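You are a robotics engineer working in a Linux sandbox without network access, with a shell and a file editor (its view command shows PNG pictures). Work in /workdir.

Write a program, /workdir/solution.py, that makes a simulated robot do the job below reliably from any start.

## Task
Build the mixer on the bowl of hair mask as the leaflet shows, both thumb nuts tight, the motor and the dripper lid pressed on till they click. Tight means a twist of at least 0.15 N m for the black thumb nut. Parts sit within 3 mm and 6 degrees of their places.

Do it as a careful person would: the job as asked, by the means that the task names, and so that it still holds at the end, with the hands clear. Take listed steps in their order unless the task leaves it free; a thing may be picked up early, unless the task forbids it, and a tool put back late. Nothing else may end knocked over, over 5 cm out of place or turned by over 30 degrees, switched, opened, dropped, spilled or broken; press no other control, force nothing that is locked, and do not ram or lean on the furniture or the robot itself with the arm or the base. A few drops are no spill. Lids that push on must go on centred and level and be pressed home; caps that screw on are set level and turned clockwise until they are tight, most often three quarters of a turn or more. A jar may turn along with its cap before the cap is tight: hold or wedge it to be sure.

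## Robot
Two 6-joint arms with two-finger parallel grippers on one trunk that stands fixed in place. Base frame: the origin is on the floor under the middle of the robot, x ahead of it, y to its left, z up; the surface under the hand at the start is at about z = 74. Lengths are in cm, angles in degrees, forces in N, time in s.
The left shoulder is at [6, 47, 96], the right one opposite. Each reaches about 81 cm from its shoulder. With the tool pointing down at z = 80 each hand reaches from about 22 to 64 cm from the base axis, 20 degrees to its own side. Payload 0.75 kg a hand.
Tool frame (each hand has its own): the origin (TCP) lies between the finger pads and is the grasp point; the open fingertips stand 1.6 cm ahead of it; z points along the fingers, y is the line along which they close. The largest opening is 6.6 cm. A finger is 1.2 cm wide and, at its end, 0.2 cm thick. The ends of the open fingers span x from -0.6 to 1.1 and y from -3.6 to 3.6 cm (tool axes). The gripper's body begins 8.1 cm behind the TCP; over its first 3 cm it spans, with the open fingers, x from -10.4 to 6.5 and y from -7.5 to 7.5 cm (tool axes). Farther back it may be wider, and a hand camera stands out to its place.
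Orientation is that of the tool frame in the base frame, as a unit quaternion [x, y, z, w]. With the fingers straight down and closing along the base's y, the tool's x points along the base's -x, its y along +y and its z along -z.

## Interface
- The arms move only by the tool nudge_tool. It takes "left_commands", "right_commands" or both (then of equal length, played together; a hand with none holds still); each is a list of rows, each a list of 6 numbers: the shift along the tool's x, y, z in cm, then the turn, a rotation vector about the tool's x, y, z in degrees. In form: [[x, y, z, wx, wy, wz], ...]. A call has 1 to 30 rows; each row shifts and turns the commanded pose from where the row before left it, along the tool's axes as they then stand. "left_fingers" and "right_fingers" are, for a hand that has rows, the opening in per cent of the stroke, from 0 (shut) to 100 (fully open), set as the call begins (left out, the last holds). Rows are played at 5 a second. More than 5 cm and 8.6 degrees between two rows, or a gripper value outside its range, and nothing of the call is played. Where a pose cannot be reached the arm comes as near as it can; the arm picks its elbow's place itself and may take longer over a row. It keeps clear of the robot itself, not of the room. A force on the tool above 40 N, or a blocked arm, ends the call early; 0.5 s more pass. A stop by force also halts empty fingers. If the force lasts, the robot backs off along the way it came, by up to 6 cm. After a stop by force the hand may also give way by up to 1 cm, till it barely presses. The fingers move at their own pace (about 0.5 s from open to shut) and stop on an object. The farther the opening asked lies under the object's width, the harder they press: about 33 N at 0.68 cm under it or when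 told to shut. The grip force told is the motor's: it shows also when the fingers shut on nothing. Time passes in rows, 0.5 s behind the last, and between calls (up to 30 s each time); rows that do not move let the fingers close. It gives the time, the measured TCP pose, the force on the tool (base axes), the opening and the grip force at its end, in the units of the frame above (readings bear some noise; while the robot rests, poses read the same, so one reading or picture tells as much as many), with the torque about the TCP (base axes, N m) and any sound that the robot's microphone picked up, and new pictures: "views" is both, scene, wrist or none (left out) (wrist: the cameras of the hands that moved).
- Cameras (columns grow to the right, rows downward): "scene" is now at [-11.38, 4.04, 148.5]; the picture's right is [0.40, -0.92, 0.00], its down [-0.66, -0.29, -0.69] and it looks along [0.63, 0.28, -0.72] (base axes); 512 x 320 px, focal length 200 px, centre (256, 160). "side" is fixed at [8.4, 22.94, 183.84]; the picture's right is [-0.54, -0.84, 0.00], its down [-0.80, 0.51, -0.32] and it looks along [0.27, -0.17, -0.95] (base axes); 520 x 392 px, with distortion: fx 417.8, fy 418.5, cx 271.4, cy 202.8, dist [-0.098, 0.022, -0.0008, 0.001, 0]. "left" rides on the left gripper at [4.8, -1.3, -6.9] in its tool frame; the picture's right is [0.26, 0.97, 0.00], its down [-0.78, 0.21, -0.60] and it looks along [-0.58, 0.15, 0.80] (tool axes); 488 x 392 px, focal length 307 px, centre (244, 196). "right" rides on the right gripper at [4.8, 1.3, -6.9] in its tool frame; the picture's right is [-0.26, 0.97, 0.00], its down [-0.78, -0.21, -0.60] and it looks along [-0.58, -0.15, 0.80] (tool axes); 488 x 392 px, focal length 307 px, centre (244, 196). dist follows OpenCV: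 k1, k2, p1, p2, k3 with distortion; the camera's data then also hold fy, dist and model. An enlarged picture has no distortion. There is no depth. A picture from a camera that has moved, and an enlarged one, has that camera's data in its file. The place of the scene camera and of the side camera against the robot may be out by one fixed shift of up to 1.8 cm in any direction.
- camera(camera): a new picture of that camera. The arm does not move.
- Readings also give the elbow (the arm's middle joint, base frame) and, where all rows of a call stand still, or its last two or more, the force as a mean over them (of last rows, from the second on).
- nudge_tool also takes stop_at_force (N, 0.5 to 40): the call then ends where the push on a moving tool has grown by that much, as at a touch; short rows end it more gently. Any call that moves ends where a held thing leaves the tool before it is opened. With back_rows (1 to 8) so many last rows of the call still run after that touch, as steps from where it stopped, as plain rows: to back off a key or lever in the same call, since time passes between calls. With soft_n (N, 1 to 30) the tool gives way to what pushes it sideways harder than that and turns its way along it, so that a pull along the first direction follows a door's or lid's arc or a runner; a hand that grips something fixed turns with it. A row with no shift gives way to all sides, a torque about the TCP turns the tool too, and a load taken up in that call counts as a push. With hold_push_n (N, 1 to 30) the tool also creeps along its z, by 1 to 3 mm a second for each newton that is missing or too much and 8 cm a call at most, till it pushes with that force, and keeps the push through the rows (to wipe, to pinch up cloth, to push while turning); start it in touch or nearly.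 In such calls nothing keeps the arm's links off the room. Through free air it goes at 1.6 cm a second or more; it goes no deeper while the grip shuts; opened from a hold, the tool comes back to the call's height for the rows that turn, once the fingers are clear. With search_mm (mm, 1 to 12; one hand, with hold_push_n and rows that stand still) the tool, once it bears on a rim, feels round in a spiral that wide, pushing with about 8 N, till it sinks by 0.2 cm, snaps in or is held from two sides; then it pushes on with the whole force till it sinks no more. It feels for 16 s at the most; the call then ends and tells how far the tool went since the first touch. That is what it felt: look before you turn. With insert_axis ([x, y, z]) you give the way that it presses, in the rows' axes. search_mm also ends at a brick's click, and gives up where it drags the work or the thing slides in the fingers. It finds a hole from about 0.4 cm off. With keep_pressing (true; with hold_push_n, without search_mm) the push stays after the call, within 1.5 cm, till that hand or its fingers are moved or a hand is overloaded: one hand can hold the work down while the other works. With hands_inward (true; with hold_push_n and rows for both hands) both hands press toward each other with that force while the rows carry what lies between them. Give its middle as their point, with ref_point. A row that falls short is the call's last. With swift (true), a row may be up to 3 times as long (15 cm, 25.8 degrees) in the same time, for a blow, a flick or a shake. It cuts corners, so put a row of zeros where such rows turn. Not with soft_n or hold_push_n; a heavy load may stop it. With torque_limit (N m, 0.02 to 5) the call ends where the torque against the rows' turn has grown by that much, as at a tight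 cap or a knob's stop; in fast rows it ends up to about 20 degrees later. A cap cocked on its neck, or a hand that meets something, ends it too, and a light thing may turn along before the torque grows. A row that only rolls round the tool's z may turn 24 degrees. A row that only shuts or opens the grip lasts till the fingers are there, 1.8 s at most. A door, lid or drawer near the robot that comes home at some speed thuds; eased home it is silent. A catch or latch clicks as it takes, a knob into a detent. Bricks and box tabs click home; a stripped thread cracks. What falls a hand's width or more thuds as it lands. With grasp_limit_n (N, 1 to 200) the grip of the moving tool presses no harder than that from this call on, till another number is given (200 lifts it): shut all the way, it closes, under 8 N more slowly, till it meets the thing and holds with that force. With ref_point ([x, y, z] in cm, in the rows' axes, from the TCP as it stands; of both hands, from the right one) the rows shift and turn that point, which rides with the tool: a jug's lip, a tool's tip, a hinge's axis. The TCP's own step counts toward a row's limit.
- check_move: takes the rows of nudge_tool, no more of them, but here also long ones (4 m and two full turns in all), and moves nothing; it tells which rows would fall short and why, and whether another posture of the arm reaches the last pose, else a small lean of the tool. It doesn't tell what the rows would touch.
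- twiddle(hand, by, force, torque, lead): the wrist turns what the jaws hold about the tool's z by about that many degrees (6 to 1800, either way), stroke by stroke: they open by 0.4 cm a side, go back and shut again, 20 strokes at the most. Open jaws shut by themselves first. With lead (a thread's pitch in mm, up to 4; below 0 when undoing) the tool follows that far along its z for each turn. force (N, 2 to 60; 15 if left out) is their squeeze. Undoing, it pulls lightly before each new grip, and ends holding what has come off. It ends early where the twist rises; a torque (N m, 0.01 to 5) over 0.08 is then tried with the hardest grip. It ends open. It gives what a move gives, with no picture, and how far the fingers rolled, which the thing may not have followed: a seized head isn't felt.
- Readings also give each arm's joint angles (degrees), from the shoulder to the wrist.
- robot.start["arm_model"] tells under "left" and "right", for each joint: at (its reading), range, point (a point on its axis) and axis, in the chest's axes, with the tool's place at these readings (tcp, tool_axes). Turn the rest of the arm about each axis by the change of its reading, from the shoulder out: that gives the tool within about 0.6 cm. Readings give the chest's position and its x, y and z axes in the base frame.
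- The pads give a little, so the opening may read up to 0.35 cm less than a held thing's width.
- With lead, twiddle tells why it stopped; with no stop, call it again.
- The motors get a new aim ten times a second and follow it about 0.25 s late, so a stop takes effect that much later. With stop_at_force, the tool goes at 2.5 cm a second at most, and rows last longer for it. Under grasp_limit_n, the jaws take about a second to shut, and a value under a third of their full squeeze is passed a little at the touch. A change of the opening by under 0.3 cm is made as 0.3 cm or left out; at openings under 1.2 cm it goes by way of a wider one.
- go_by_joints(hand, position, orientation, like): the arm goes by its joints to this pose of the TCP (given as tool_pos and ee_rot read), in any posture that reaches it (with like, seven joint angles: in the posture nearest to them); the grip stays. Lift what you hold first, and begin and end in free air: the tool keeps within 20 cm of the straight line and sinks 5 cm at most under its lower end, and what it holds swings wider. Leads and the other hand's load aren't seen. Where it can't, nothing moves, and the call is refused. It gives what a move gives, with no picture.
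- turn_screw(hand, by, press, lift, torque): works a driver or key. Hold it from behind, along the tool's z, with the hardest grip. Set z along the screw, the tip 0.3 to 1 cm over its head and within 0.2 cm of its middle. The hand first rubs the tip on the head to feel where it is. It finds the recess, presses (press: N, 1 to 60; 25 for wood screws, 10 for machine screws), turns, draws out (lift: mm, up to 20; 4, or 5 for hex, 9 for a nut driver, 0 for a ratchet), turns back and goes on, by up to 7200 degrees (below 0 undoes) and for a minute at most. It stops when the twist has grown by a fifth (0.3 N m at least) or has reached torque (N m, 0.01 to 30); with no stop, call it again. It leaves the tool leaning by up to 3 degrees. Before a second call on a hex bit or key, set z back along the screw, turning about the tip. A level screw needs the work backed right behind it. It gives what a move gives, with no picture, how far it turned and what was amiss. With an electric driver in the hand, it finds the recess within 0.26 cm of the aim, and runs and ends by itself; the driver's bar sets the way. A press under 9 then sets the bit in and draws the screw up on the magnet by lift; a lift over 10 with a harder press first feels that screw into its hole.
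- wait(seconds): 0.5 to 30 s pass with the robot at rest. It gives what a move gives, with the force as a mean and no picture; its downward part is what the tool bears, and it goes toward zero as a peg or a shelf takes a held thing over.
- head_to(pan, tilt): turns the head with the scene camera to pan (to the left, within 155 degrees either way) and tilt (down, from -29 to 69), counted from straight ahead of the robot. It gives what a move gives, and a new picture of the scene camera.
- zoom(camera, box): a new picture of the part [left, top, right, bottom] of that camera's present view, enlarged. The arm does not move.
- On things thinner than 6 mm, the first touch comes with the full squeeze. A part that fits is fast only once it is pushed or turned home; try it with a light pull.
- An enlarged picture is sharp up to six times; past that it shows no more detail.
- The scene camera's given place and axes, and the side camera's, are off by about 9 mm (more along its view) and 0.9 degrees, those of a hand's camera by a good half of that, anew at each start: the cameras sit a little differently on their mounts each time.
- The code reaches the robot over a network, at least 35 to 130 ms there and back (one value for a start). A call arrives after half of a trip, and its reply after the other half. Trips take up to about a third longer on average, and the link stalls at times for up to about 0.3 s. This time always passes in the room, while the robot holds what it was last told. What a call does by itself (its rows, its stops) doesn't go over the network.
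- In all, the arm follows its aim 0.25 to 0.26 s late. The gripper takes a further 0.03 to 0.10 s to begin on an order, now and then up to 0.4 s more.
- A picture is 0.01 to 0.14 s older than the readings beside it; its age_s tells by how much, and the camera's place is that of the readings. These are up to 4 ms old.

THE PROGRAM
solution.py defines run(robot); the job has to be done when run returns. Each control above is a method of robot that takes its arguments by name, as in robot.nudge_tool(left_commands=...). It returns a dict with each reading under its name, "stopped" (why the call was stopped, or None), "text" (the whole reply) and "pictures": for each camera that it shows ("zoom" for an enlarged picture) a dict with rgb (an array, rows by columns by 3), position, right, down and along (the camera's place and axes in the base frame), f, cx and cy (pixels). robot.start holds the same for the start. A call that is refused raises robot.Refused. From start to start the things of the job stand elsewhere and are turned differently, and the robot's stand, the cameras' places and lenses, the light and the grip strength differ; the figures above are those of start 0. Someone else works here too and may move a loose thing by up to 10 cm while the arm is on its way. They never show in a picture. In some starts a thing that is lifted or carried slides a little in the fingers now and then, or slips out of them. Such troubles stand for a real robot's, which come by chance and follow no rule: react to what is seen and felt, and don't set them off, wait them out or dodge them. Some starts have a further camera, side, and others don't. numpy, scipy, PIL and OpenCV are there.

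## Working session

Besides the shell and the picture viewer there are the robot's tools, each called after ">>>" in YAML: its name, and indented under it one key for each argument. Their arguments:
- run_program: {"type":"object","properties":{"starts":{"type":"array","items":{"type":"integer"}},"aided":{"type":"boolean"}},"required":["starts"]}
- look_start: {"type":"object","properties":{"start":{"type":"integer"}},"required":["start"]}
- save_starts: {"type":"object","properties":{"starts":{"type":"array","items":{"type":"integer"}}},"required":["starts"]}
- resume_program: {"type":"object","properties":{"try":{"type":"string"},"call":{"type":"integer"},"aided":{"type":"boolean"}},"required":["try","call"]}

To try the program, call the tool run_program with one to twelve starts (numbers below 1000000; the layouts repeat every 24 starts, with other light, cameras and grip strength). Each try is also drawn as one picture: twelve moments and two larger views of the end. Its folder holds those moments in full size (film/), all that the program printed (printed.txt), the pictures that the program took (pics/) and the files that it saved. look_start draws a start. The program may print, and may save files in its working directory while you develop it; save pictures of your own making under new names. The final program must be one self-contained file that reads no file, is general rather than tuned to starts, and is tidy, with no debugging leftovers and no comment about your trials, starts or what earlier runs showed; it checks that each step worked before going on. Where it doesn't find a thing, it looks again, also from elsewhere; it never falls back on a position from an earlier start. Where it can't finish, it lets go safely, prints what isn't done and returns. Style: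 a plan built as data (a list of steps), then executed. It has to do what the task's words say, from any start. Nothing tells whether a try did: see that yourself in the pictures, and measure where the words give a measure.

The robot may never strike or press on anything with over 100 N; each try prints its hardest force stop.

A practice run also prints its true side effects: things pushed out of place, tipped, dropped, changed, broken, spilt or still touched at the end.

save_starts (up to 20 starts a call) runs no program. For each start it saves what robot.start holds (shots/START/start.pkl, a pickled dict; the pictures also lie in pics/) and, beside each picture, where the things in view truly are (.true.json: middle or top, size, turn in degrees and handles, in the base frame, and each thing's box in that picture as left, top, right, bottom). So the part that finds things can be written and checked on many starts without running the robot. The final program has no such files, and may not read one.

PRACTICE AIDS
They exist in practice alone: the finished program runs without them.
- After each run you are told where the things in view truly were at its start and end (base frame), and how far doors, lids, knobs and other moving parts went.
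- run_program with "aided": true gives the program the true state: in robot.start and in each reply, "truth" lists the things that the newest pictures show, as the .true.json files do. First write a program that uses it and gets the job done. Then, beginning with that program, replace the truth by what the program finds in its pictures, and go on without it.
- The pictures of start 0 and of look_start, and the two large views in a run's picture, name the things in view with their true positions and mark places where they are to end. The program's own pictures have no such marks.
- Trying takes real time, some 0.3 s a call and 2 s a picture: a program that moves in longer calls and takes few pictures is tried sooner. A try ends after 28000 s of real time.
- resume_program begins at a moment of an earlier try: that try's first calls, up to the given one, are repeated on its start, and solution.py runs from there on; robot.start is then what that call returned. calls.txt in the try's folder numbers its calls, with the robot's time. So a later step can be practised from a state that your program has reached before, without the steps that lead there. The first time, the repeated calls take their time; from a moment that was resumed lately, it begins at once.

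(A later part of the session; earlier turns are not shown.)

```bash
cd /workdir; ls -R runs/003_start0; cat runs/003_start0/calls.txt; head -30 runs/003_start0/printed.txt
```

```text
runs/003_start0:
calls.txt
film
film.png
pics
printed.txt
solution.py
z_l1.png
z_l2.png
z_l3.png
z_lb.png
z_leaf.png
z_leaf1.png
z_leaf2.png
z_leaf3.png
z_leaf4.png
z_rb.png
z_s1.png
z_s2.png
z_s3.png

runs/003_start0/film:
00_0s.png
01_0s.png
02_0s.png
03_0s.png
04_0s.png
05_0s.png
06_2s.png
07_2s.png
08_2s.png
09_2s.png
10_2s.png
11_2s.png

runs/003_start0/pics:
000_left.json
000_left.png
000_right.json
000_right.png
000_scene.json
000_scene.png
000_side.json
000_side.png
001_zoom.json
001_zoom.png
002_zoom.json
002_zoom.png
003_zoom.json
003_zoom.png
004_zoom.json
004_zoom.png
005_zoom.json
005_zoom.png
006_zoom.json
006_zoom.png
007_zoom.json
007_zoom.png
008_zoom.json
008_zoom.png
009_zoom.json
009_zoom.png
010_zoom.json
010_zoom.png
011_zoom.json
011_zoom.png
012_zoom.json
012_zoom.png
013_zoom.json
013_zoom.png
1 0.1 s zoom
2 0.2 s zoom
3 0.4 s zoom
4 0.5 s zoom
5 0.7 s zoom
6 0.8 s zoom
7 1.0 s zoom
8 1.1 s zoom
9 1.3 s zoom
10 1.4 s zoom
11 1.6 s zoom
12 1.7 s zoom
13 1.9 s zoom
z_leaf (392, 520, 3) {'position': array([  8.4 ,  22.94, 183.84]), 'right': array([-0.5357, -0.8444,  0.    ]), 'down': array([-0.8001,  0.5076, -0.3195]), 'along': array([ 0.2698, -0.1712, -0.9476]), 'f': 937.2, 'cx': 545.4, 'cy': 430.3, 'age_s': 0.093}
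2.24 times; it has an f, cx and cy of its own
z_leaf1 (392, 520, 3) {'position': array([  8.4 ,  22.94, 183.84]), 'right': array([-0.5357, -0.8444,  0.    ]), 'down': array([-0.8001,  0.5076, -0.3195]), 'along': array([ 0.2698, -0.1712, -0.9476]), 'f': 2023.9, 'cx': 1114.6, 'cy': 670.1, 'age_s': 0.087}
z_leaf2 (392, 520, 3) {'position': array([  8.4 ,  22.94, 183.84]), 'right': array([-0.5357, -0.8444,  0.    ]), 'down': array([-0.8001,  0.5076, -0.3195]), 'along': array([ 0.2698, -0.1712, -0.9476]), 'f': 2063.9, 'cx': 773.3, 'cy': 877.0, 'age_s': 0.094}
z_leaf3 (392, 520, 3) {'position': array([  8.4 ,  22.94, 183.84]), 'right': array([-0.5357, -0.8444,  0.    ]), 'down': array([-0.8001,  0.5076, -0.3195]), 'along': array([ 0.2698, -0.1712, -0.9476]), 'f': 2077.8, 'cx': 977.0, 'cy': 451.0, 'age_s': 0.088}
z_leaf4 (392, 520, 3) {'position': array([  8.4 ,  22.94, 183.84]), 'right': array([-0.5357, -0.8444,  0.    ]), 'down': array([-0.8001,  0.5076, -0.3195]), 'along': array([ 0.2698, -0.1712, -0.9476]), 'f': 2125.1, 'cx': 629.0, 'cy': 660.1, 'age_s': 0.095}
z_lb (392, 520, 3) {'position': array([  8.4 ,  22.94, 183.84]), 'right': array([-0.5357, -0.8444,  0.    ]), 'down': array([-0.8001,  0.5076, -0.3195]), 'along': array([ 0.2698, -0.1712, -0.9476]), 'f': 949.2, 'cx': 593.7, 'cy': 17.8, 'age_s': 0.079}
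z_rb (392, 520, 3) {'position': array([  8.4 ,  22.94, 183.84]), 'right': array([-0.5357, -0.8444,  0.    ]), 'down': array([-0.8001,  0.5076, -0.3195]), 'along': array([ 0.2698, -0.1712, -0.9476]), 'f': 1245.4, 'cx': 158.2, 'cy': 339.9, 'age_s': 0.083}
z_l1 (392, 488, 3) {'position': array([ 28.24,  11.49, 111.45]), 'right': array([-0.2534,  0.9673,  0.0142]), 'down': array([0.7805, 0.1958, 0.5938]), 'along': array([ 0.5715,  0.1615, -0.8045]), 'f': 790.7, 'cx': 460.6, 'cy': -113.5, 'age_s': 0.094}
z_l2 (392, 488, 3) {'position': array([ 28.24,  11.49, 111.45]), 'right': array([-0.2534,  0.9673,  0.0142]), 'down': array([0.7805, 0.1958, 0.5938]), 'along': array([ 0.5715,  0.1615, -0.8045]), 'f': 790.7, 'cx': 151.2, 'cy': -113.5, 'age_s': 0.088}
z_l3 (392, 488, 3) {'position': array([ 28.24,  11.49, 111.45]), 'right': array([-0.2534,  0.9673,  0.0142]), 'down': array([0.7805, 0.1958, 0.5938]), 'along': array([ 0.5715,  0.1615, -0.8045]), 'f': 858.5, 'cx': 171.2, 'cy': 268.8, 'age_s': 0.106}
z_s1 (320, 512, 3) {'position': array([-11.38,   4.05, 148.5 ]), 'right': array([ 0.3982, -0.9173,  0.    ]), 'down': array([-0.6628, -0.2877, -0.6913]), 'along': array([ 0.6341,  0.2753, -0.7226]), 'f': 1024.6, 'cx': 5.1, 'cy': 416.0, 'age_s': 0.096}
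z_s2 (320, 512, 3) {'position': array([-11.38,   4.05, 148.5 ]), 'right': array([ 0.3982, -0.9173,  0.    ]), 'down': array([-0.6628, -0.2877, -0.6913]), 'along': array([ 0.6341,  0.2753, -0.7226]), 'f': 853.8, 'cx': 324.3, 'cy': 128.0, 'age_s': 0.093}
z_s3 (320, 512, 3) {'position': array([-11.38,   4.05, 148.5 ]), 'right': array([ 0.3982, -0.9173,  0.    ]), 'down': array([-0.6628, -0.2877, -0.6913]), 'along': array([ 0.6341,  0.2753, -0.7226]), 'f': 609.9, 'cx': -22.9, 'cy': 30.5, 'age_s': 0.101}
```

View /workdir/runs/003_start0/z_leaf.png

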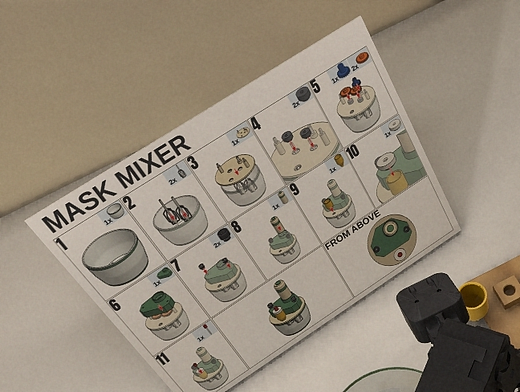

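```bash
cd /workdir; mkdir -p tools v; cat > tools/mont.py <<'E'
import sys
from PIL import Image, ImageDraw
def mont(files,out,cols=2,scale=1.0):
    ims=[Image.open(f).convert('RGB') for f in files]
    ims=[i.resize((int(i.width*scale),int(i.height*scale)),Image.LANCZOS) for i in ims]
    w=max(i.width for i in ims);h=max(i.height for i in ims)
    rows=(len(ims)+cols-1)//cols
    M=Image.new('RGB',(w*cols,h*rows))
    for k,i in enumerate(ims):
        ImageDraw.Draw(i).text((3,3),files[k].split('/')[-1],fill=(255,0,255))
        M.paste(i,((k%cols)*w,(k//cols)*h))
    M.save(out)
if __name__=='__main__':
    mont(sys.argv[4:],sys.argv[1],int(sys.argv[2]),float(sys.argv[3]))
E
cd runs/003_start0; python3 ../../tools/mont.py ../../v/a.png 2 1.4 z_leaf1.png z_leaf2.png z_leaf3.png z_leaf4.png;  python3 ../../tools/mont.py ../../v/b.png 3 1 z_lb.png z_rb.png z_l1.png z_l2.png z_l3.png z_s1.png z_s2.png z_s3.png
```

```text
(no output)
```

View /workdir/v/a.png

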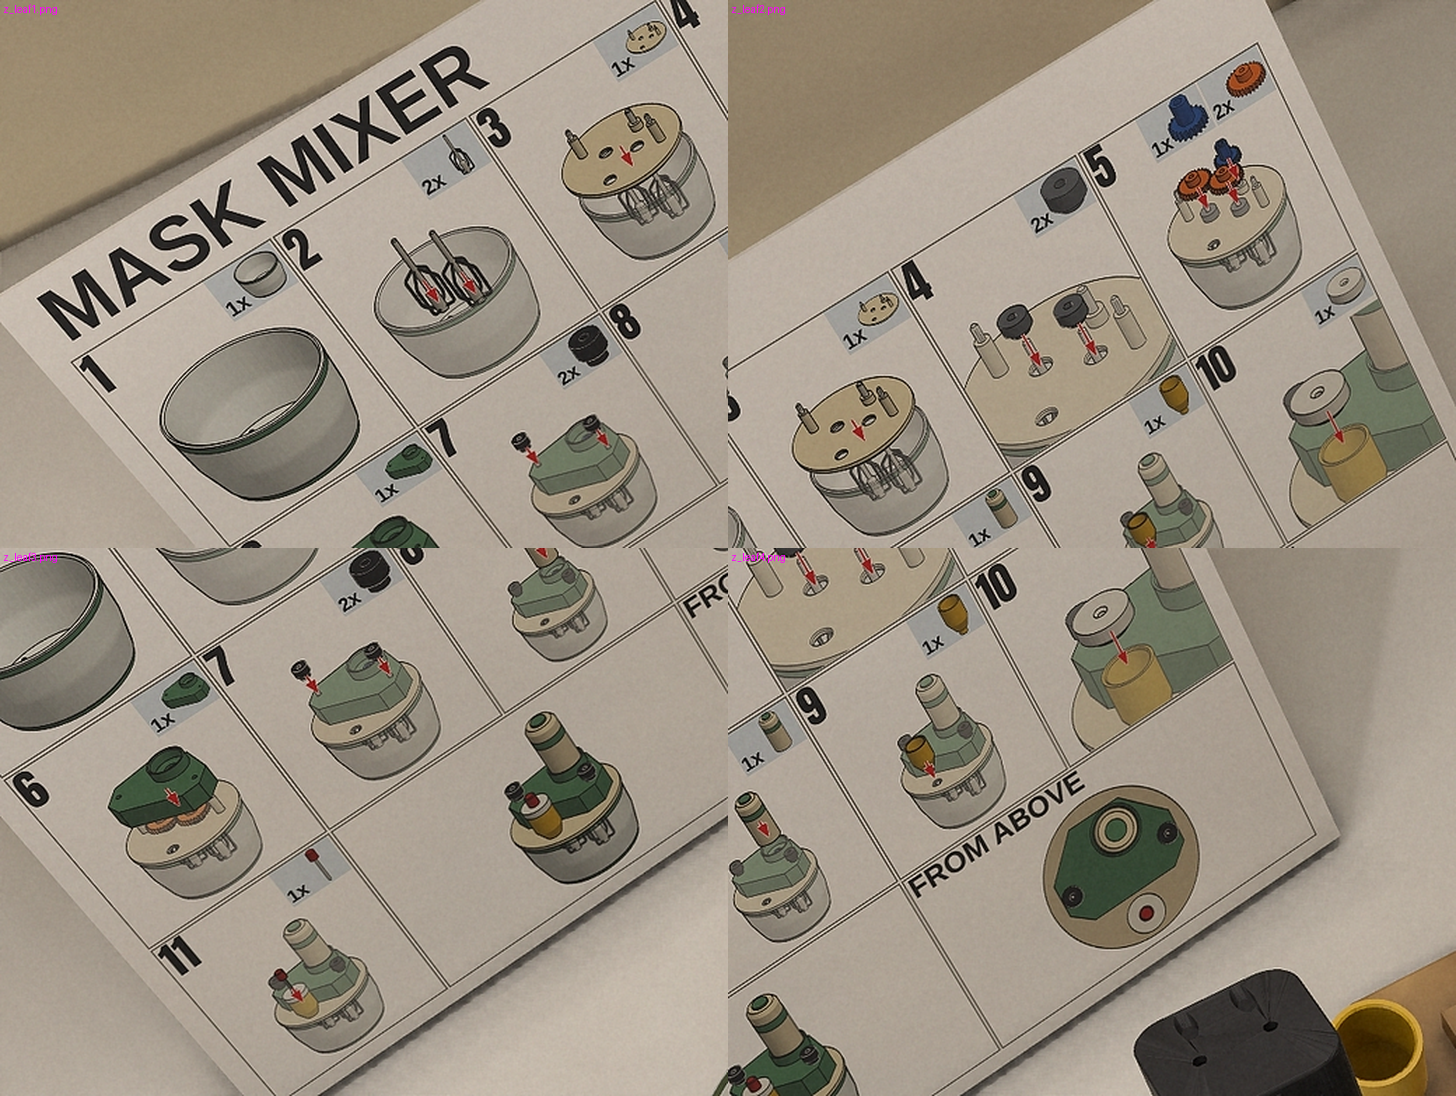

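View /workdir/v/b.png

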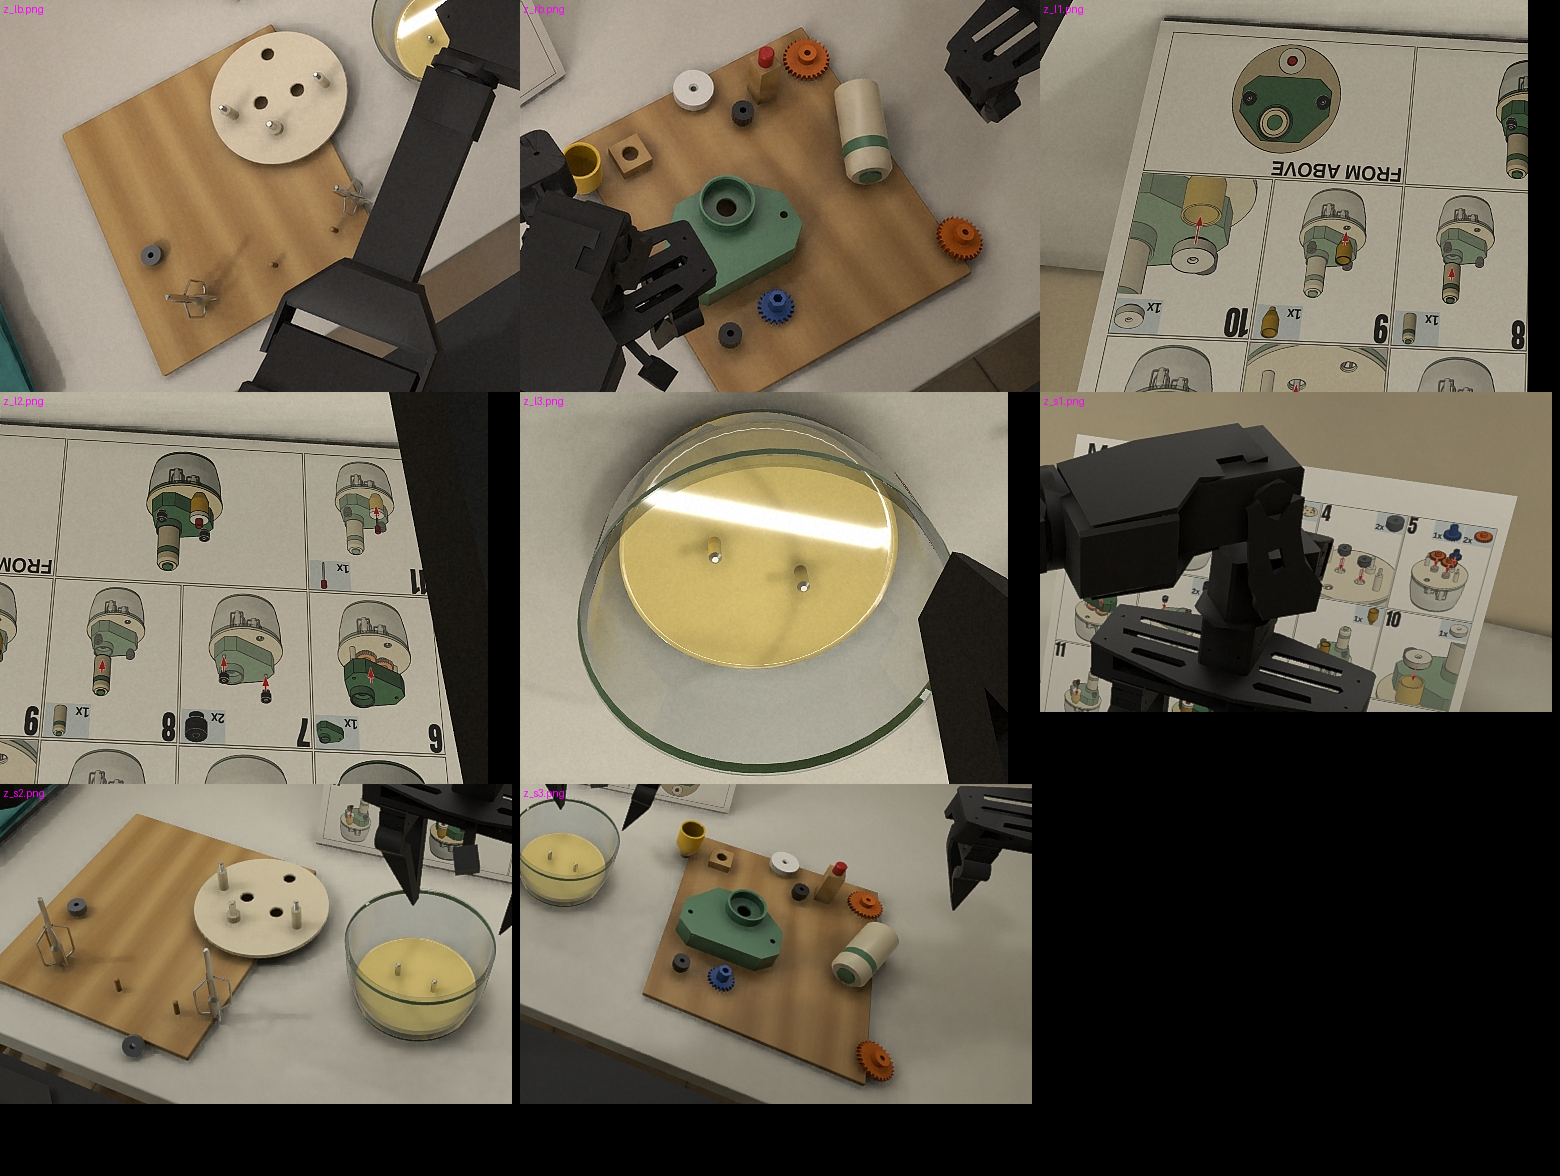

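```bash
cd /workdir; cat > dev.py <<'E'
import numpy as np, pickle
from scipy.spatial.transform import Rotation as Rot
from PIL import Image
np.set_printoptions(precision=2,suppress=True,linewidth=160)
def Rz(a): return Rot.from_euler('z',a,degrees=True).as_matrix()
def Ry(a): return Rot.from_euler('y',a,degrees=True).as_matrix()
def Rx(a): return Rot.from_euler('x',a,degrees=True).as_matrix()
DOWN=np.diag([-1.,1,-1])
def tool(az,tilt=0,roll=0): return Rz(az)@Ry(-tilt)@DOWN@Rz(roll)
SH={'left':np.array([6,47,96.]),'right':np.array([6,-47,96.])}
def az(h,p): return np.degrees(np.arctan2(p[1]-SH[h][1],p[0]-SH[h][0]))
class B:
    def __init__(s,robot):
        s.r=robot; s.last=robot.start; s.cmd={h:s.pose(h) for h in SH}; s.log=[]
    def pose(s,h): return np.array(s.last[h+'_tool_pos'],float),Rot.from_quat(s.last[h+'_ee_rot']).as_matrix()
    def rows(s,h,p,R,step=3,rstep=7):
        p0,R0=s.cmd[h]; w=Rot.from_matrix(R0.T@R).as_rotvec()
        n=int(max(1,np.ceil(np.linalg.norm(p-p0)/step),np.ceil(np.degrees(np.linalg.norm(w))/rstep)))
        out=[];Rc=R0
        for i in range(n):
            out.append(list(Rc.T@(p-p0)/n)+list(np.degrees(w)/n)); Rc=Rc@Rot.from_rotvec(w/n).as_matrix()
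        return [[float(x) for x in r] for r in out]
    def move(s,h,p,R=None,f=None,step=3,still=1,**k):
        p=np.array(p,float); R=s.cmd[h][1] if R is None else R
        rows=s.rows(h,p,R,step)+[[0]*6]*still
        while rows:
            a={h+'_commands':rows[:30]}; rows=rows[30:]
            if f is not None:a[h+'_fingers']=f
            s.last=s.r.nudge_tool(**a,**k)
            if s.last['stopped']: print('STOP',s.last['stopped']); break
        s.cmd[h]=(p,R); return s.last
    def show(s,h,tag=''):
        p,R=s.pose(h); pc,Rc=s.cmd[h]
        print(tag,h,'p',p,'err',p-pc,'rot',np.degrees(Rot.from_matrix(R@Rc.T).as_rotvec()),'F',s.last[h+'_force'],'T',s.last[h+'_ft_torque'],'gap',s.last[h+'_finger_gap'],'q',s.last[h+'_joint angles'],'t',s.last['time_s'])
    def pic(s,cam,name,box=None):
        r=s.r.camera(camera=cam) if box is None else s.r.zoom(camera=cam,box=[float(b) for b in box])
        p=r['pictures'][cam if box is None else 'zoom']
        Image.fromarray(p['rgb']).save(name+'.png')
        d={k:v for k,v in p.items() if k!='rgb'}; d['state']={k:v for k,v in s.last.items() if k not in('pictures','text')}; d['cam']=cam; d['truth']=r.get('truth')
        pickle.dump(d,open(name+'.pkl','wb')); return p
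E
cat > solution.py <<'E'
import sys,os,time
sys.path.insert(0,'/workdir')
from dev import *
def run(robot):
    print(os.getcwd(),os.cpu_count(),[m for m in dir(robot) if not m.startswith('_')])
    b=B(robot); h='left'
    b.show(h)
    p,R=b.cmd[h]
    for i in range(2):
        b.move(h,p); b.show(h,'zero')
    print(b.last['text']); print(b.last.keys())
    p=np.array([46,19,100.]); R=tool(az(h,p))
    b.move(h,p,R); b.show(h,'mv')
    for i in range(3):
        b.move(h,p); b.show(h,'zero')
    for d in ([1,0,0],[0,1,0],[0,0,1]):
        for sg in (1,-1):
            for i in range(5):
                p=p+sg*0.2*np.array(d); b.move(h,p); b.show(h,str(sg*np.array(d)))
    r=robot.wait(seconds=2); print(r['text'])
    r=robot.check_move(left_commands=[[0,0,5,0,0,0],[-40,0,0,0,0,0]]); print(r)
    p=np.array([50,22,98.]); R=tool(0,15)
    b.move(h,p,R); b.show(h,'mv')
    b.pic('left','leaf')
    b.pic('scene','g1',[230,70,350,170])
    b.pic('side','g2',[130,100,300,260])
E
```

```text
(no output)
```

>>> run_program:
  starts: [0]
  aided: true

```text
start 0: the program ran to its end; ended at 40 s after 42 calls; force stops 0; side effects: none; picture: runs/004_start0/film.png
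truly, at the start (base frame, cm): mixer bowl middle [46.6, 19.0, 78.4], turned -99.0 degrees; wire beater middle [34.2, 56.9, 80.0], turned -25.0 degrees; orange gear middle [33.9, -25.6, 75.4], turned 122.0 degrees; wire beater middle [35.0, 37.4, 80.0], turned -135.0 degrees; grey bush middle [41.6, 59.8, 75.5], turned -95.0 degrees; orange gear middle [57.9, -23.8, 75.6], turned 105.0 degrees; bowl lid middle [50.5, 39.7, 77.5], turned 78.0 degrees; blue gear middle [37.4, -6.7, 76.1], turned 91.0 degrees; gear cover middle [45.4, -6.2, 77.2], turned -92.0 degrees; oil dripper middle [57.8, 2.2, 77.1], turned 139.0 degrees; red drip pin middle [57.3, -18.1, 78.7], turned -92.0 degrees; black thumb nut middle [55.7, -14.8, 75.8], turned -109.0 degrees; black thumb nut middle [37.0, -1.3, 75.8], turned -4.0 degrees; cordless motor middle [47.2, -23.2, 77.0], turned 74.0 degrees; dripper lid middle [60.6, -12.1, 75.5], turned -97.0 degrees; parts board middle [46.5, -11.7, 77.3], turned -92.0 degrees
truly, at the end (base frame, cm): mixer bowl middle [46.6, 19.0, 78.4], turned -99.0 degrees; wire beater middle [34.2, 56.9, 80.0], turned -25.0 degrees; orange gear middle [33.9, -25.6, 75.4], turned 122.0 degrees; wire beater middle [35.0, 37.4, 80.0], turned -135.0 degrees; grey bush middle [41.6, 59.8, 75.5], turned -95.0 degrees; orange gear middle [57.9, -23.8, 75.6], turned 105.0 degrees; bowl lid middle [50.5, 39.7, 77.5], turned 78.0 degrees; blue gear middle [37.4, -6.7, 76.1], turned 91.0 degrees; gear cover middle [45.4, -6.2, 77.2], turned -92.0 degrees; oil dripper middle [57.8, 2.2, 77.1], turned 139.0 degrees; red drip pin middle [57.3, -18.1, 78.7], turned -92.0 degrees; black thumb nut middle [55.7, -14.8, 75.8], turned -109.0 degrees; black thumb nut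 middle [37.0, -1.3, 75.8], turned -4.0 degrees; cordless motor middle [47.2, -23.2, 77.0], turned 74.0 degrees; dripper lid middle [60.6, -12.1, 75.5], turned -97.0 degrees; leaflet middle [76.8, 19.3, 87.3], turned -83.0 degrees
left hand would fall short': 'row 2 (row 2: the arm is stretched; short by 31.3 cm and 0.0 degrees; no clear posture reaches the last pose from here)', 'truth': [{'name': 'mixer bowl', 'centre': [46.6, 19.0, 78.4], 'size': [15.6, 15.6, 8.8], 'yaw': -99.0, 'tilt': 0, 'foot_top_z': [74.0, 82.8]}, {'name': 'wire beater', 'centre': [34.2, 56.9, 80.0], 'size': [4.2, 4.2, 10.4], 'yaw': -25.0, 'tilt': 0, 'foot_top_z': [74.8, 85.2]}, {'name': 'orange gear', 'centre': [33.9, -25.6, 75.4], 'size': [4.3, 4.3, 1.6], 'yaw': 122.0, 'tilt': 17, 'foot_top_z': [73.8, 77.0]}, {'name': 'wire beater', 'centre': [35.0, 37.4, 80.0], 'size': [4.2, 4.2, 10.4], 'yaw': -135.0, 'tilt': 0, 'foot_top_z': [74.8, 85.2]}, {'name': 'grey bush', 'centre': [41.6, 59.8, 75.5], 'size': [2.2, 2.1, 1.4], 'yaw': -95.0, 'tilt': 0, 'foot_top_z': [74.8, 76.2]}, {'name': 'orange gear', 'centre': [57.9, -23.8, 75.6], 'size': [4.3, 4.3, 1.6], 'yaw': 105.0, 'tilt': 0, 'foot_top_z': [74.8, 76.4]}, {'name': 'bowl lid', 'centre': [50.5, 39.7, 77.5], 'size': [16.0, 16.0, 5.4], 'yaw': 78.0, 'tilt': 0, 'foot_top_z': [74.8, 80.2]}, {'name': 'blue gear', 'centre': [37.4, -6.7, 76.1], 'size': [3.1, 3.1, 2.6], 'yaw': 91.0, 'tilt': 0, 'foot_top_z': [74.8, 77.4]}, {'name': 'gear cover', 'centre': [45.4, -6.2, 77.2], 'size': [13.2, 9.4, 4.8], 'yaw': -92.0, 'tilt': 0, 'foot_top_z': [74.8, 79.6]}, {'name': 'oil dripper', 'centre': [57.8, 2.2, 77.1], 'size': [3.8, 3.8, 6.2], 'yaw': 139.0, 'tilt': 0, 'foot_top_z': [74.0, 80.2]}, {'name': 'red drip pin', 'centre': [57.3, -18.1, 78.7], 'size': [1.5, 1.5, 7.2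], 'yaw': -92.0, 'tilt': 0, 'foot_top_z': [75.1, 82.2]}, {'name': 'black thumb nut', 'centre': [55.7, -14.8, 75.8], 'size': [2.2, 2.2, 2.0], 'yaw': -109.0, 'tilt': 0, 'foot_top_z': [74.8, 76.8]}, {'name': 'black thumb nut', 'centre': [37.0, -1.3, 75.8], 'size': [2.2, 2.2, 2.0], 'yaw': -4.0, 'tilt': 0, 'foot_top_z': [74.8, 76.8]}, {'name': 'cordless motor', 'centre': [47.2, -23.2, 77.0], 'size': [4.4, 4.4, 9.8], 'yaw': 74.0, 'tilt': 90, 'foot_top_z': [74.8, 79.2]}, {'name': 'dripper lid', 'centre': [60.6, -12.1, 75.5], 'size': [4.0, 4.0, 1.5], 'yaw': -97.0, 'tilt': 0, 'foot_top_z': [74.8, 76.3]}, {'name': 'leaflet', 'centre': [76.8, 19.3, 87.3], 'size': [42.0, 19.3, 26.5], 'yaw': -83.0, 'tilt': 0, 'foot_top_z': [74.0, 100.5]}], 'pictures': {}}
mv left p [49.92 21.7  97.17] err [-0.08 -0.3  -0.83] rot [ 0.24  1.45 -0.08] F [14.9, -9.4, 1.5] T [0.15, 0.3, 0.06] gap 6.59 q [32.9, 22.8, 0.0, 76.4, -7.9, 69.7, 34.7] t 40.0
```

```bash
cd /workdir; cut -c1-330 runs/004_start0/printed.txt; cd runs/004_start0;  python3 ../../tools/mont.py ../../v/a.png 3 1 leaf.png g1.png g2.png
```

```text
/workdir/runs/004_start0 2 ['Refused', 'start']
 left p [ 32.89  12.86 104.47] err [0. 0. 0.] rot [0. 0. 0.] F [0.3, 0.8, -0.6] T [-0.01, 0.0, -0.01] gap 6.59 q [51.8, 15.6, 0.0, 72.2, 0.1, 93.1, 51.5] t 0.0
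zero left p [ 32.92  12.86 104.48] err [0.03 0.   0.01] rot [-0.   -0.11 -0.12] F [-2.9, 3.9, -2.9] T [-0.22, -0.04, -0.06] gap 6.59 q [51.8, 15.6, 0.0, 72.2, 0.0, 93.1, 51.5] t 1.0
zero left p [ 32.93  12.86 104.49] err [0.04 0.   0.02] rot [-0.   -0.11 -0.12] F [-2.6, 3.9, -2.2] T [-0.24, -0.12, -0.02] gap 6.59 q [51.8, 15.6, 0.0, 72.2, 0.0, 93.1, 51.5] t 1.9
time_s: 1.9
left_tool_pos: [32.93, 12.86, 104.49]
left_ee_rot: [0.002, 1.0, 0.006, -0.004]
left_force: [-2.6, 3.9, -2.2]
left_mean force: [-3.04, 4.14, -2.63]
left_ft_torque: [-0.24, -0.12, -0.02]
left_finger_gap: 6.59
left_grip_force: 0.0
left_joint angles: [51.8, 15.6, 0.0, 72.2, 0.0, 93.1, 51.5]
left_elbow: [14.5, 36.19, 123.31]
right_tool_pos: [34.45, -23.49, 105.35]
right_ee_rot: [-0.001, 1.0, -0.003, -0.006]
right_force: [-0.2, 0.4, 1.8]
right_mean force: [0.37, 0.73, 0.85]
right_ft_torque: [-0.2, 0.08, 0.0]
right_finger_gap: 6.59
right_grip_force: 0.1
right_joint angles: [39.4, 2.4, 0.0, 88.4, 0.3, 90.0, 39.2]
right_elbow: [11.5, -42.4, 125.71]
left joints allow a turn about the tool's z of: [220.0, -120.0]
chest position: [0.01, -0.01, 95.99]
chest axes: [[1.0, 0.0, 0.0], [0.0, 1.0, 0.0], [0.0, 0.0, 1.0]]
head pan, tilt: [23.5, 46.3]
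dict_keys(['stopped', 'text', 'time_s', 'left_tool_pos', 'left_ee_rot', 'left_force', 'left_mean force', 'left_ft_torque', 'left_finger_gap', 'left_grip_force', 'left_joint angles', 'left_elbow', 'right_tool_pos', 'right_ee_rot', 'right_force', 'right_mean force', 'right_ft_torque', 'right_finger_gap', 'right_grip_force', 'right
mv left p [ 45.78  19.02 100.1 ] err [-0.22  0.02  0.1 ] rot [-0.08  0.51  0.19] F [-11.2, 8.1, -2.1] T [0.31, 0.23, 0.01] gap 6.59 q [35.0, 26.7, 0.0, 63.5, 0.4, 90.3, 0.1] t 3.9
zero left p [ 45.81  19.   100.07] err [-0.19  0.    0.07] rot [-0.08  0.51  0.08] F [-10.8, 7.8, -2.9] T [0.28, 0.21, 0.05] gap 6.59 q [35.0, 26.7, 0.0, 63.4, 0.4, 90.3, 0.0] t 4.8
zero left p [ 45.82  18.99 100.07] err [-0.18 -0.01  0.07] rot [-0.08  0.51  0.08] F [-11.3, 7.1, -2.0] T [0.26, 0.22, 0.02] gap 6.59 q [35.0, 26.8, 0.0, 63.4, 0.4, 90.3, 0.0] t 5.8
zero left p [ 45.83  18.98 100.08] err [-0.17 -0.02  0.08] rot [-0.08  0.51  0.08] F [-9.7, 6.4, -2.2] T [0.25, 0.18, 0.08] gap 6.59 q [35.0, 26.8, 0.0, 63.3, 0.4, 90.3, 0.0] t 6.7
[1 0 0] left p [ 45.96  18.88 100.12] err [-0.24 -0.12  0.12] rot [-0.26  0.32 -0.03] F [-12.4, 7.7, -4.5] T [-0.04, -0.22, 0.01] gap 6.59 q [35.0, 27.0, 0.0, 62.9, 0.4, 90.3, -0.1] t 7.7
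[1 0 0] left p [ 46.22  18.9  100.1 ] err [-0.18 -0.1   0.1 ] rot [-0.29  0.21 -0.03] F [-12.6, 9.2, -3.6] T [-0.11, -0.28, 0.02] gap 6.59 q [34.8, 27.3, 0.0, 62.3, 0.4, 90.3, -0.3] t 8.7
[1 0 0] left p [ 46.48  18.9  100.07] err [-0.12 -0.1   0.07] rot [-0.29  0.21 -0.03] F [-12.9, 7.9, -5.3] T [-0.1, -0.36, 0.0] gap 6.59 q [34.6, 27.8, 0.0, 61.7, 0.4, 90.6, -0.5] t 9.6
[1 0 0] left p [ 46.6   18.85 100.13] err [-0.2  -0.15  0.13] rot [-0.29  0.21 -0.03] F [-12.5, 9.5, -5.0] T [-0.1, -0.37, -0.01] gap 6.59 q [34.6, 28.1, 0.0, 61.0, 0.4, 90.9, -0.5] t 10.6
[1 0 0] left p [ 46.86  18.79 100.18] err [-0.14 -0.21  0.18] rot [-0.44  0.14 -0.03] F [-8.9, 5.2, -3.1] T [-0.02, -0.17, 0.02] gap 6.59 q [34.5, 28.8, 0.0, 59.9, 0.4, 91.4, -0.6] t 11.5
[-1  0  0] left p [ 46.81  18.83 100.08] err [ 0.01 -0.17  0.08] rot [-0.26  0.32 -0.03] F [6.1, -4.2, 4.7] T [0.24, 0.21, 0.01] gap 6.59 q [34.4, 28.8, 0.0, 60.0, 0.4, 91.3, -0.6] t 12.5
[-1  0  0] left p [46.76 18.87 99.9 ] err [ 0.16 -0.13 -0.1 ] rot [-0.08  0.51 -0.03] F [9.0, -5.8, 4.4] T [0.27, 0.23, 0.04] gap 6.59 q [34.4, 28.7, 0.0, 60.4, 0.4, 91.2, -0.6] t 13.4
[-1  0  0] left p [46.53 18.99 99.26] err [ 0.13 -0.01 -0.74] rot [ 0.2   1.02 -0.03] F [16.2, -11.0, 3.5] T [0.13, 0.3, 0.0] gap 6.59 q [34.5, 28.7, 0.0, 61.7, 0.4, 90.6, -0.6] t 14.4
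[-1  0  0] left p [46.33 18.99 99.13] err [ 0.13 -0.01 -0.87] rot [ 0.34  1.09 -0.03] F [16.5, -10.5, 3.6] T [0.13, 0.31, -0.05] gap 6.59 q [34.6, 28.3, 0.0, 62.6, 0.4, 90.2, -0.4] t 15.3
[-1  0  0] left p [46.09 18.94 99.12] err [ 0.09 -0.06 -0.88] rot [ 0.34  1.09 -0.03] F [14.0, -8.3, 0.2] T [0.01, 0.13, -0.01] gap 6.59 q [34.8, 28.0, 0.0, 63.1, 0.4, 90.0, -0.2] t 16.3
[0 1 0] left p [45.99 18.97 99.22] err [-0.01 -0.23 -0.78] rot [ 0.34  1.09 -0.03] F [16.3, -11.4, 3.0] T [0.1, 0.32, 0.03] gap 6.59 q [34.8, 27.7, 0.0, 63.4, 0.4, 90.0, -0.2] t 17.3
[0 1 0] left p [45.96 19.12 99.22] err [-0.04 -0.28 -0.78] rot [ 0.2   1.02 -0.17] F [15.6, -11.5, 3.8] T [0.13, 0.35, 0.0] gap 6.59 q [34.7, 27.4, 0.0, 63.9, 0.4, 89.8, -0.4] t 18.2
[0 1 0] left p [46.02 19.34 99.19] err [ 0.02 -0.26 -0.81] rot [ 0.2   1.02 -0.03] F [14.7, -10.9, 2.6] T [0.13, 0.32, 0.03] gap 6.59 q [34.5, 27.2, 0.0, 64.4, 0.4, 89.5, -0.6] t 19.2
[0 1 0] left p [45.98 19.55 99.17] err [-0.02 -0.25 -0.83] rot [ 0.2   1.02 -0.03] F [15.6, -11.7, 3.2] T [0.13, 0.33, 0.02] gap 6.59 q [34.3, 26.9, 0.0, 64.8, 0.4, 89.3, -0.7] t 20.1
[0 1 0] left p [46.   19.71 99.17] err [ 0.   -0.29 -0.83] rot [ 0.2   1.02 -0.03] F [16.4, -11.4, 2.8] T [0.14, 0.31, -0.01] gap 6.59 q [34.1, 26.7, 0.0, 65.2, 0.4, 89.2, -0.9] t 21.1
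[ 0 -1  0] left p [46.01 19.72 99.19] err [ 0.01 -0.08 -0.81] rot [ 0.2   1.02 -0.03] F [5.6, -2.9, -0.8] T [-0.05, 0.04, 0.03] gap 6.59 q [34.1, 26.7, 0.0, 65.2, 0.4, 89.2, -0.9] t 22.0
[ 0 -1  0] left p [46.01 19.71 99.21] err [ 0.01  0.11 -0.79] rot [ 0.2   1.02 -0.03] F [-0.5, 1.0, -4.4] T [-0.07, 0.01, -0.05] gap 6.59 q [34.1, 26.7, 0.0, 65.1, 0.4, 89.2, -0.9] t 23.0
[ 0 -1  0] left p [45.97 19.53 99.34] err [-0.03  0.13 -0.66] rot [ 0.17  0.91 -0.03] F [-3.6, 2.5, -4.5] T [-0.2, -0.16, -0.05] gap 6.59 q [34.3, 26.7, 0.0, 64.9, 0.4, 89.2, -0.7] t 23.9
[ 0 -1  0] left p [46.03 19.26 99.75] err [ 0.03  0.06 -0.25] rot [-0.22  0.43 -0.03] F [-8.0, 6.1, -5.5] T [-0.25, -0.25, -0.03] gap 6.59 q [34.6, 26.7, 0.0, 64.2, 0.4, 89.4, -0.5] t 24.9
[ 0 -1  0] left p [45.98 19.09 99.93] err [-0.02  0.09 -0.07] rot [-0.29  0.21 -0.03] F [-10.2, 8.1, -4.8] T [-0.23, -0.26, -0.01] gap 6.59 q [34.8, 26.7, 0.0, 63.8, 0.4, 89.6, -0.3] t 25.9
[0 0 1] left p [ 46.01  19.03 100.22] err [0.01 0.03 0.02] rot [-0.44  0.14 -0.03] F [-10.9, 8.4, -5.1] T [-0.28, -0.26, -0.01] gap 6.59 q [34.8, 26.7, 0.0, 63.2, 0.4, 90.1, -0.3] t 26.9
[0 0 1] left p [ 46.    19.08 100.27] err [ 0.    0.08 -0.13] rot [-0.29  0.21 -0.03] F [-10.6, 7.0, -4.8] T [-0.26, -0.23, -0.02] gap 6.59 q [34.8, 26.7, 0.0, 63.0, 0.4, 90.4, -0.3] t 27.8
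[0 0 1] left p [ 45.95  19.1  100.38] err [-0.05  0.1  -0.22] rot [-0.22  0.43 -0.03] F [-7.4, 4.8, -4.8] T [-0.24, -0.23, -0.01] gap 6.59 q [34.8, 26.7, 0.0, 62.9, 0.4, 90.6, -0.3] t 28.8
[0 0 1] left p [ 45.94  19.11 100.52] err [-0.06  0.11 -0.28] rot [-0.22  0.43 -0.03] F [-8.1, 6.7, -5.5] T [-0.24, -0.21, 0.0] gap 6.59 q [34.8, 26.7, 0.0, 62.6, 0.4, 91.0, -0.3] t 29.7
[0 0 1] left p [ 45.98  19.07 100.84] err [-0.02  0.07 -0.16] rot [-0.26  0.32 -0.03] F [-9.4, 6.7, -5.1] T [-0.25, -0.25, -0.01] gap 6.59 q [34.8, 26.7, 0.0, 62.0, 0.4, 91.4, -0.3] t 30.7
[ 0  0 -1] left p [ 45.98  19.07 100.85] err [-0.02  0.07  0.05] rot [-0.26  0.32 -0.03] F [-3.0, 2.5, -0.6] T [0.09, 0.2, -0.03] gap 6.59 q [34.8, 26.7, 0.0, 61.9, 0.4, 91.4, -0.3] t 31.6
[ 0  0 -1] left p [ 46.02  19.04 100.75] err [0.02 0.04 0.15] rot [-0.44  0.14 -0.03] F [6.3, -3.8, 4.3] T [0.19, 0.3, -0.01] gap 6.59 q [34.8, 26.7, 0.0, 62.1, 0.4, 91.1, -0.3] t 32.6
[ 0  0 -1] left p [ 46.07  19.01 100.59] err [0.07 0.01 0.19] rot [-0.47  0.03 -0.03] F [4.8, -3.6, 4.6] T [0.16, 0.32, 0.0] gap 6.59 q [34.8, 26.7, 0.0, 62.4, 0.4, 90.7, -0.3] t 33.5
[ 0  0 -1] left p [ 46.05  19.04 100.46] err [0.05 0.04 0.26] rot [-0.47  0.03 -0.03] F [5.3, -2.5, 4.7] T [0.15, 0.29, 0.0] gap 6.59 q [34.8, 26.7, 0.0, 62.7, 0.4, 90.5, -0.3] t 34.5
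[ 0  0 -1] left p [ 46.    19.04 100.2 ] err [0.   0.04 0.2 ] rot [-0.29  0.21 -0.03] F [6.0, -3.5, 4.3] T [0.15, 0.3, -0.02] gap 6.59 q [34.8, 26.7, 0.0, 63.2, 0.4, 90.1, -0.3] t 35.5
time_s: 38.0
left_tool_pos: [45.98, 19.04, 100.17]
left_ee_rot: [0.301, 0.954, -0.003, -0.001]
left_force: [5.6, -4.1, 3.2]
left_mean force: [5.39, -3.27, 4.06]
left_ft_torque: [0.13, 0.29, -0.04]
left_finger_gap: 6.59
left_grip_force: 0.0
left_joint angles: [34.8, 26.7, 0.0, 63.3, 0.4, 90.1, -0.3]
left_elbow: [21.41, 36.32, 120.11]
right_tool_pos: [34.5, -23.49, 105.37]
right_ee_rot: [-0.002, 1.0, -0.003, -0.005]
right_force: [-0.2, -0.1, -0.4]
right_mean force: [-0.4, -0.28, -0.18]
right_ft_torque: [0.07, 0.03, 0.0]
right_finger_gap: 6.59
right_grip_force: 0.0
right_joint angles: [39.5, 2.4, 0.0, 88.4, 0.2, 90.0, 39.3]
right_elbow: [11.61, -42.4, 125.72]
chest position: [0.01, -0.01, 95.99]
chest axes: [[1.0, 0.0, 0.0], [0.0, 1.0, 0.0], [0.0, 0.0, 1.0]]
head pan, tilt: [23.5, 46.3]
{'stopped': None, 'text': 'left hand would fall short: row 2 (row 2: the arm is stretched; short by 31.3 cm and 0.0 degrees; no clear posture reaches the last pose from here)', 'left hand would fall short': 'row 2 (row 2: the arm is stretched; short by 31.3 cm and 0.0 degrees; no clear posture reaches the last pose from here)', 
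mv left p [49.92 21.7  97.17] err [-0.08 -0.3  -0.83] rot [ 0.24  1.45 -0.08] F [14.9, -9.4, 1.5] T [0.15, 0.3, 0.06] gap 6.59 q [32.9, 22.8, 0.0, 76.4, -7.9, 69.7, 34.7] t 40.0
```

View /workdir/v/a.png

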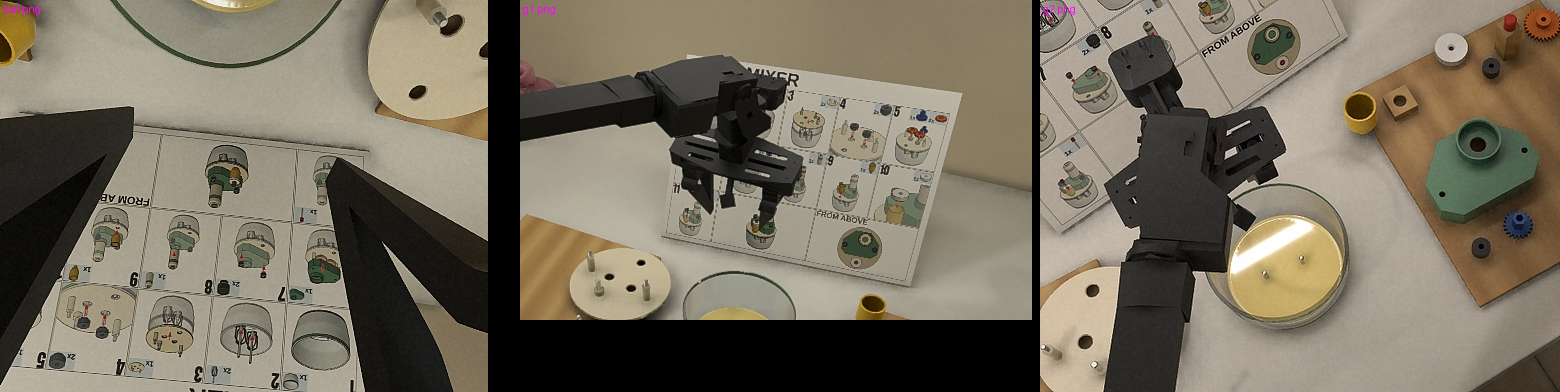

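```bash
cd /workdir; cat >> dev.py <<'E'
CAM={'left':(np.array([4.8,-1.3,-6.9]),np.array([[0.26,0.97,0],[-0.78,0.21,-0.6],[-0.58,0.15,0.8]]).T),
     'right':(np.array([4.8,1.3,-6.9]),np.array([[-0.26,0.97,0],[-0.78,-0.21,-0.6],[-0.58,-0.15,0.8]]).T)}
def view(b,h,target,dist,tilt=0,roll=0,v=-0.15):
    target=np.array(target,float)
    R=tool(az(h,target),tilt,roll); t,C=CAM[h]
    d=C@np.array([0,v,1.]); d/=np.linalg.norm(d)
    p=target-R@(t+d*dist)
    b.move(h,p,R); return p
def proj(p,X):
    d=np.array(X)-p['position']; z=d@p['along']
    return np.array([p['cx']+p['f']*(d@p['right'])/z,p['cy']+p['f']*(d@p['down'])/z]),z
def shot(b,h,name,tname,target,size):
    r=b.r.camera(camera=h); p=r['pictures'][h]
    Image.fromarray(p['rgb']).save(name+'_w.png')
    c=[t for t in r['truth'] if t['name']==tname]
    if not c: print('none',tname); return
    t=min(c,key=lambda t:np.linalg.norm(np.array(t['centre'])-target))
    x0,y0,x1,y1=t['box']; u,z=proj(p,t['centre'])
    print(name,t['box'],u,z)
    w=max(x1-x0,(y1-y0)*488/392)*0.5*size; w=max(w,488/12); hh=w*392/488
    cx=np.clip((x0+x1)/2,w,488-w); cy=np.clip((y0+y1)/2,hh,392-hh)
    b.pic(h,name,[cx-w,cy-hh,cx+w,cy+hh])
E
cat > solution.py <<'E'
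import sys,os,time
sys.path.insert(0,'/workdir')
from dev import *
def run(robot):
    b=B(robot)
    T=robot.start['truth']
    def things(n): return [np.array(t['centre']) for t in T if t['name']==n]
    for h,n,k,dist in [('left','mixer bowl',0,24),('left','bowl lid',0,22),('left','wire beater',0,20),('left','grey bush',0,15),
        ('right','orange gear',1,15),('right','cordless motor',0,18),('right','dripper lid',0,18),('right','black thumb nut',1,15),('right','blue gear',0,16),('right','gear cover',0,20),('right','oil dripper',0,20)]:
        c=things(n)[k]
        for j,(tilt,roll) in enumerate([(0,0),(35,0),(25,180 if h=='left' else -180)][:2]):
            if n=='oil dripper' and j==0: tilt=10
            view(b,h,c,dist,tilt,roll); b.show(h,n)
            shot(b,h,n.replace(' ','_')+str(j),n,c,1.15)
        p,R=b.cmd[h]; b.move(h,[p[0],p[1],95])
E
```

```text
(no output)
```

>>> run_program:
  starts: [0]
  aided: true

```text
start 0: the program crashed; ended at 2 s after 2 calls; force stops 0; side effects: none; picture: runs/005_start0/film.png
truly, at the start (base frame, cm): mixer bowl middle [46.6, 19.0, 78.4], turned -99.0 degrees; wire beater middle [34.2, 56.9, 80.0], turned -25.0 degrees; orange gear middle [33.9, -25.6, 75.4], turned 122.0 degrees; wire beater middle [35.0, 37.4, 80.0], turned -135.0 degrees; grey bush middle [41.6, 59.8, 75.5], turned -95.0 degrees; orange gear middle [57.9, -23.8, 75.6], turned 105.0 degrees; bowl lid middle [50.5, 39.7, 77.5], turned 78.0 degrees; blue gear middle [37.4, -6.7, 76.1], turned 91.0 degrees; gear cover middle [45.4, -6.2, 77.2], turned -92.0 degrees; oil dripper middle [57.8, 2.2, 77.1], turned 139.0 degrees; red drip pin middle [57.3, -18.1, 78.7], turned -92.0 degrees; black thumb nut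 middle [55.7, -14.8, 75.8], turned -109.0 degrees; black thumb nut middle [37.0, -1.3, 75.8], turned -4.0 degrees; cordless motor middle [47.2, -23.2, 77.0], turned 74.0 degrees; dripper lid middle [60.6, -12.1, 75.5], turned -97.0 degrees; parts board middle [46.5, -11.7, 77.3], turned -92.0 degrees
truly, at the end (base frame, cm): mixer bowl middle [46.6, 19.0, 78.4], turned -99.0 degrees; wire beater middle [34.2, 56.9, 80.0], turned -25.0 degrees; orange gear middle [33.9, -25.6, 75.4], turned 122.0 degrees; wire beater middle [35.0, 37.4, 80.0], turned -135.0 degrees; grey bush middle [41.6, 59.8, 75.5], turned -95.0 degrees; orange gear middle [57.9, -23.8, 75.6], turned 105.0 degrees; bowl lid middle [50.5, 39.7, 77.5], turned 78.0 degrees; blue gear middle [37.4, -6.7, 76.1], turned 91.0 degrees; gear cover middle [45.4, -6.2, 77.2], turned -92.0 degrees; oil dripper middle [57.8, 2.2, 77.1], turned 139.0 degrees; red drip pin middle [57.3, -18.1, 78.7], turned -92.0 degrees; black thumb nut middle [55.7, -14.8, 75.8], turned -109.0 degrees; black thumb nut middle [37.0, -1.3, 75.8], turned -4.0 degrees; cordless motor middle [47.2, -23.2, 77.0], turned 74.0 degrees; dripper lid middle [60.6, -12.1, 75.5], turned -97.0 degrees; parts board middle [46.5, -11.7, 77.3], turned -92.0 degrees
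mixer bowl left p [40.6  20.95 93.28] err [-0.04 -0.32  0.64] rot [-0.46 -0.34 -0.32] F [0.8, -0.1, 3.3] T [0.25, 0.17, -0.03] gap 6.59 q [36.9, 17.5, 0.0, 91.1, 0.2, 71.0, 1.8] t 2.0
Traceback (most recent call last):
  File "solution.py", line 14, in run
    shot(b,h,n.replace(' ','_')+str(j),n,c,1.15)
    ~~~~^^^^^^^^^^^^^^^^^^^^^^^^^^^^^^^^^^^^^^^^
  File "/workdir/dev.py", line 58, in shot
    x0,y0,x1,y1=t['box']; u,z=proj(p,t['centre'])
                ~^^^^^^^
KeyError: 'box'
```

```bash
cd /workdir; python3 - <<'E'
s=open('dev.py').read()
s=s[:s.index('def shot(')]+'''def shot(b,h,name,tname,target,size):
    p=b.pic(h,name+'_w')
    t=min([t for t in b.r.start['truth'] if t['name']==tname],key=lambda t:np.linalg.norm(np.array(t['centre'])-target))
    u,z=proj(p,t['centre'])
    w=max(t['size'])*0.5*size*p['f']/z*488/392+22; w=min(max(w,488/12),243); hh=w*392/488
    cx=np.clip(u[0],w,488-w); cy=np.clip(u[1],hh,392-hh)
    b.pic(h,name,[cx-w,cy-hh,cx+w,cy+hh])
'''
open('dev.py','w').write(s)
E
```

```text
(no output)
```

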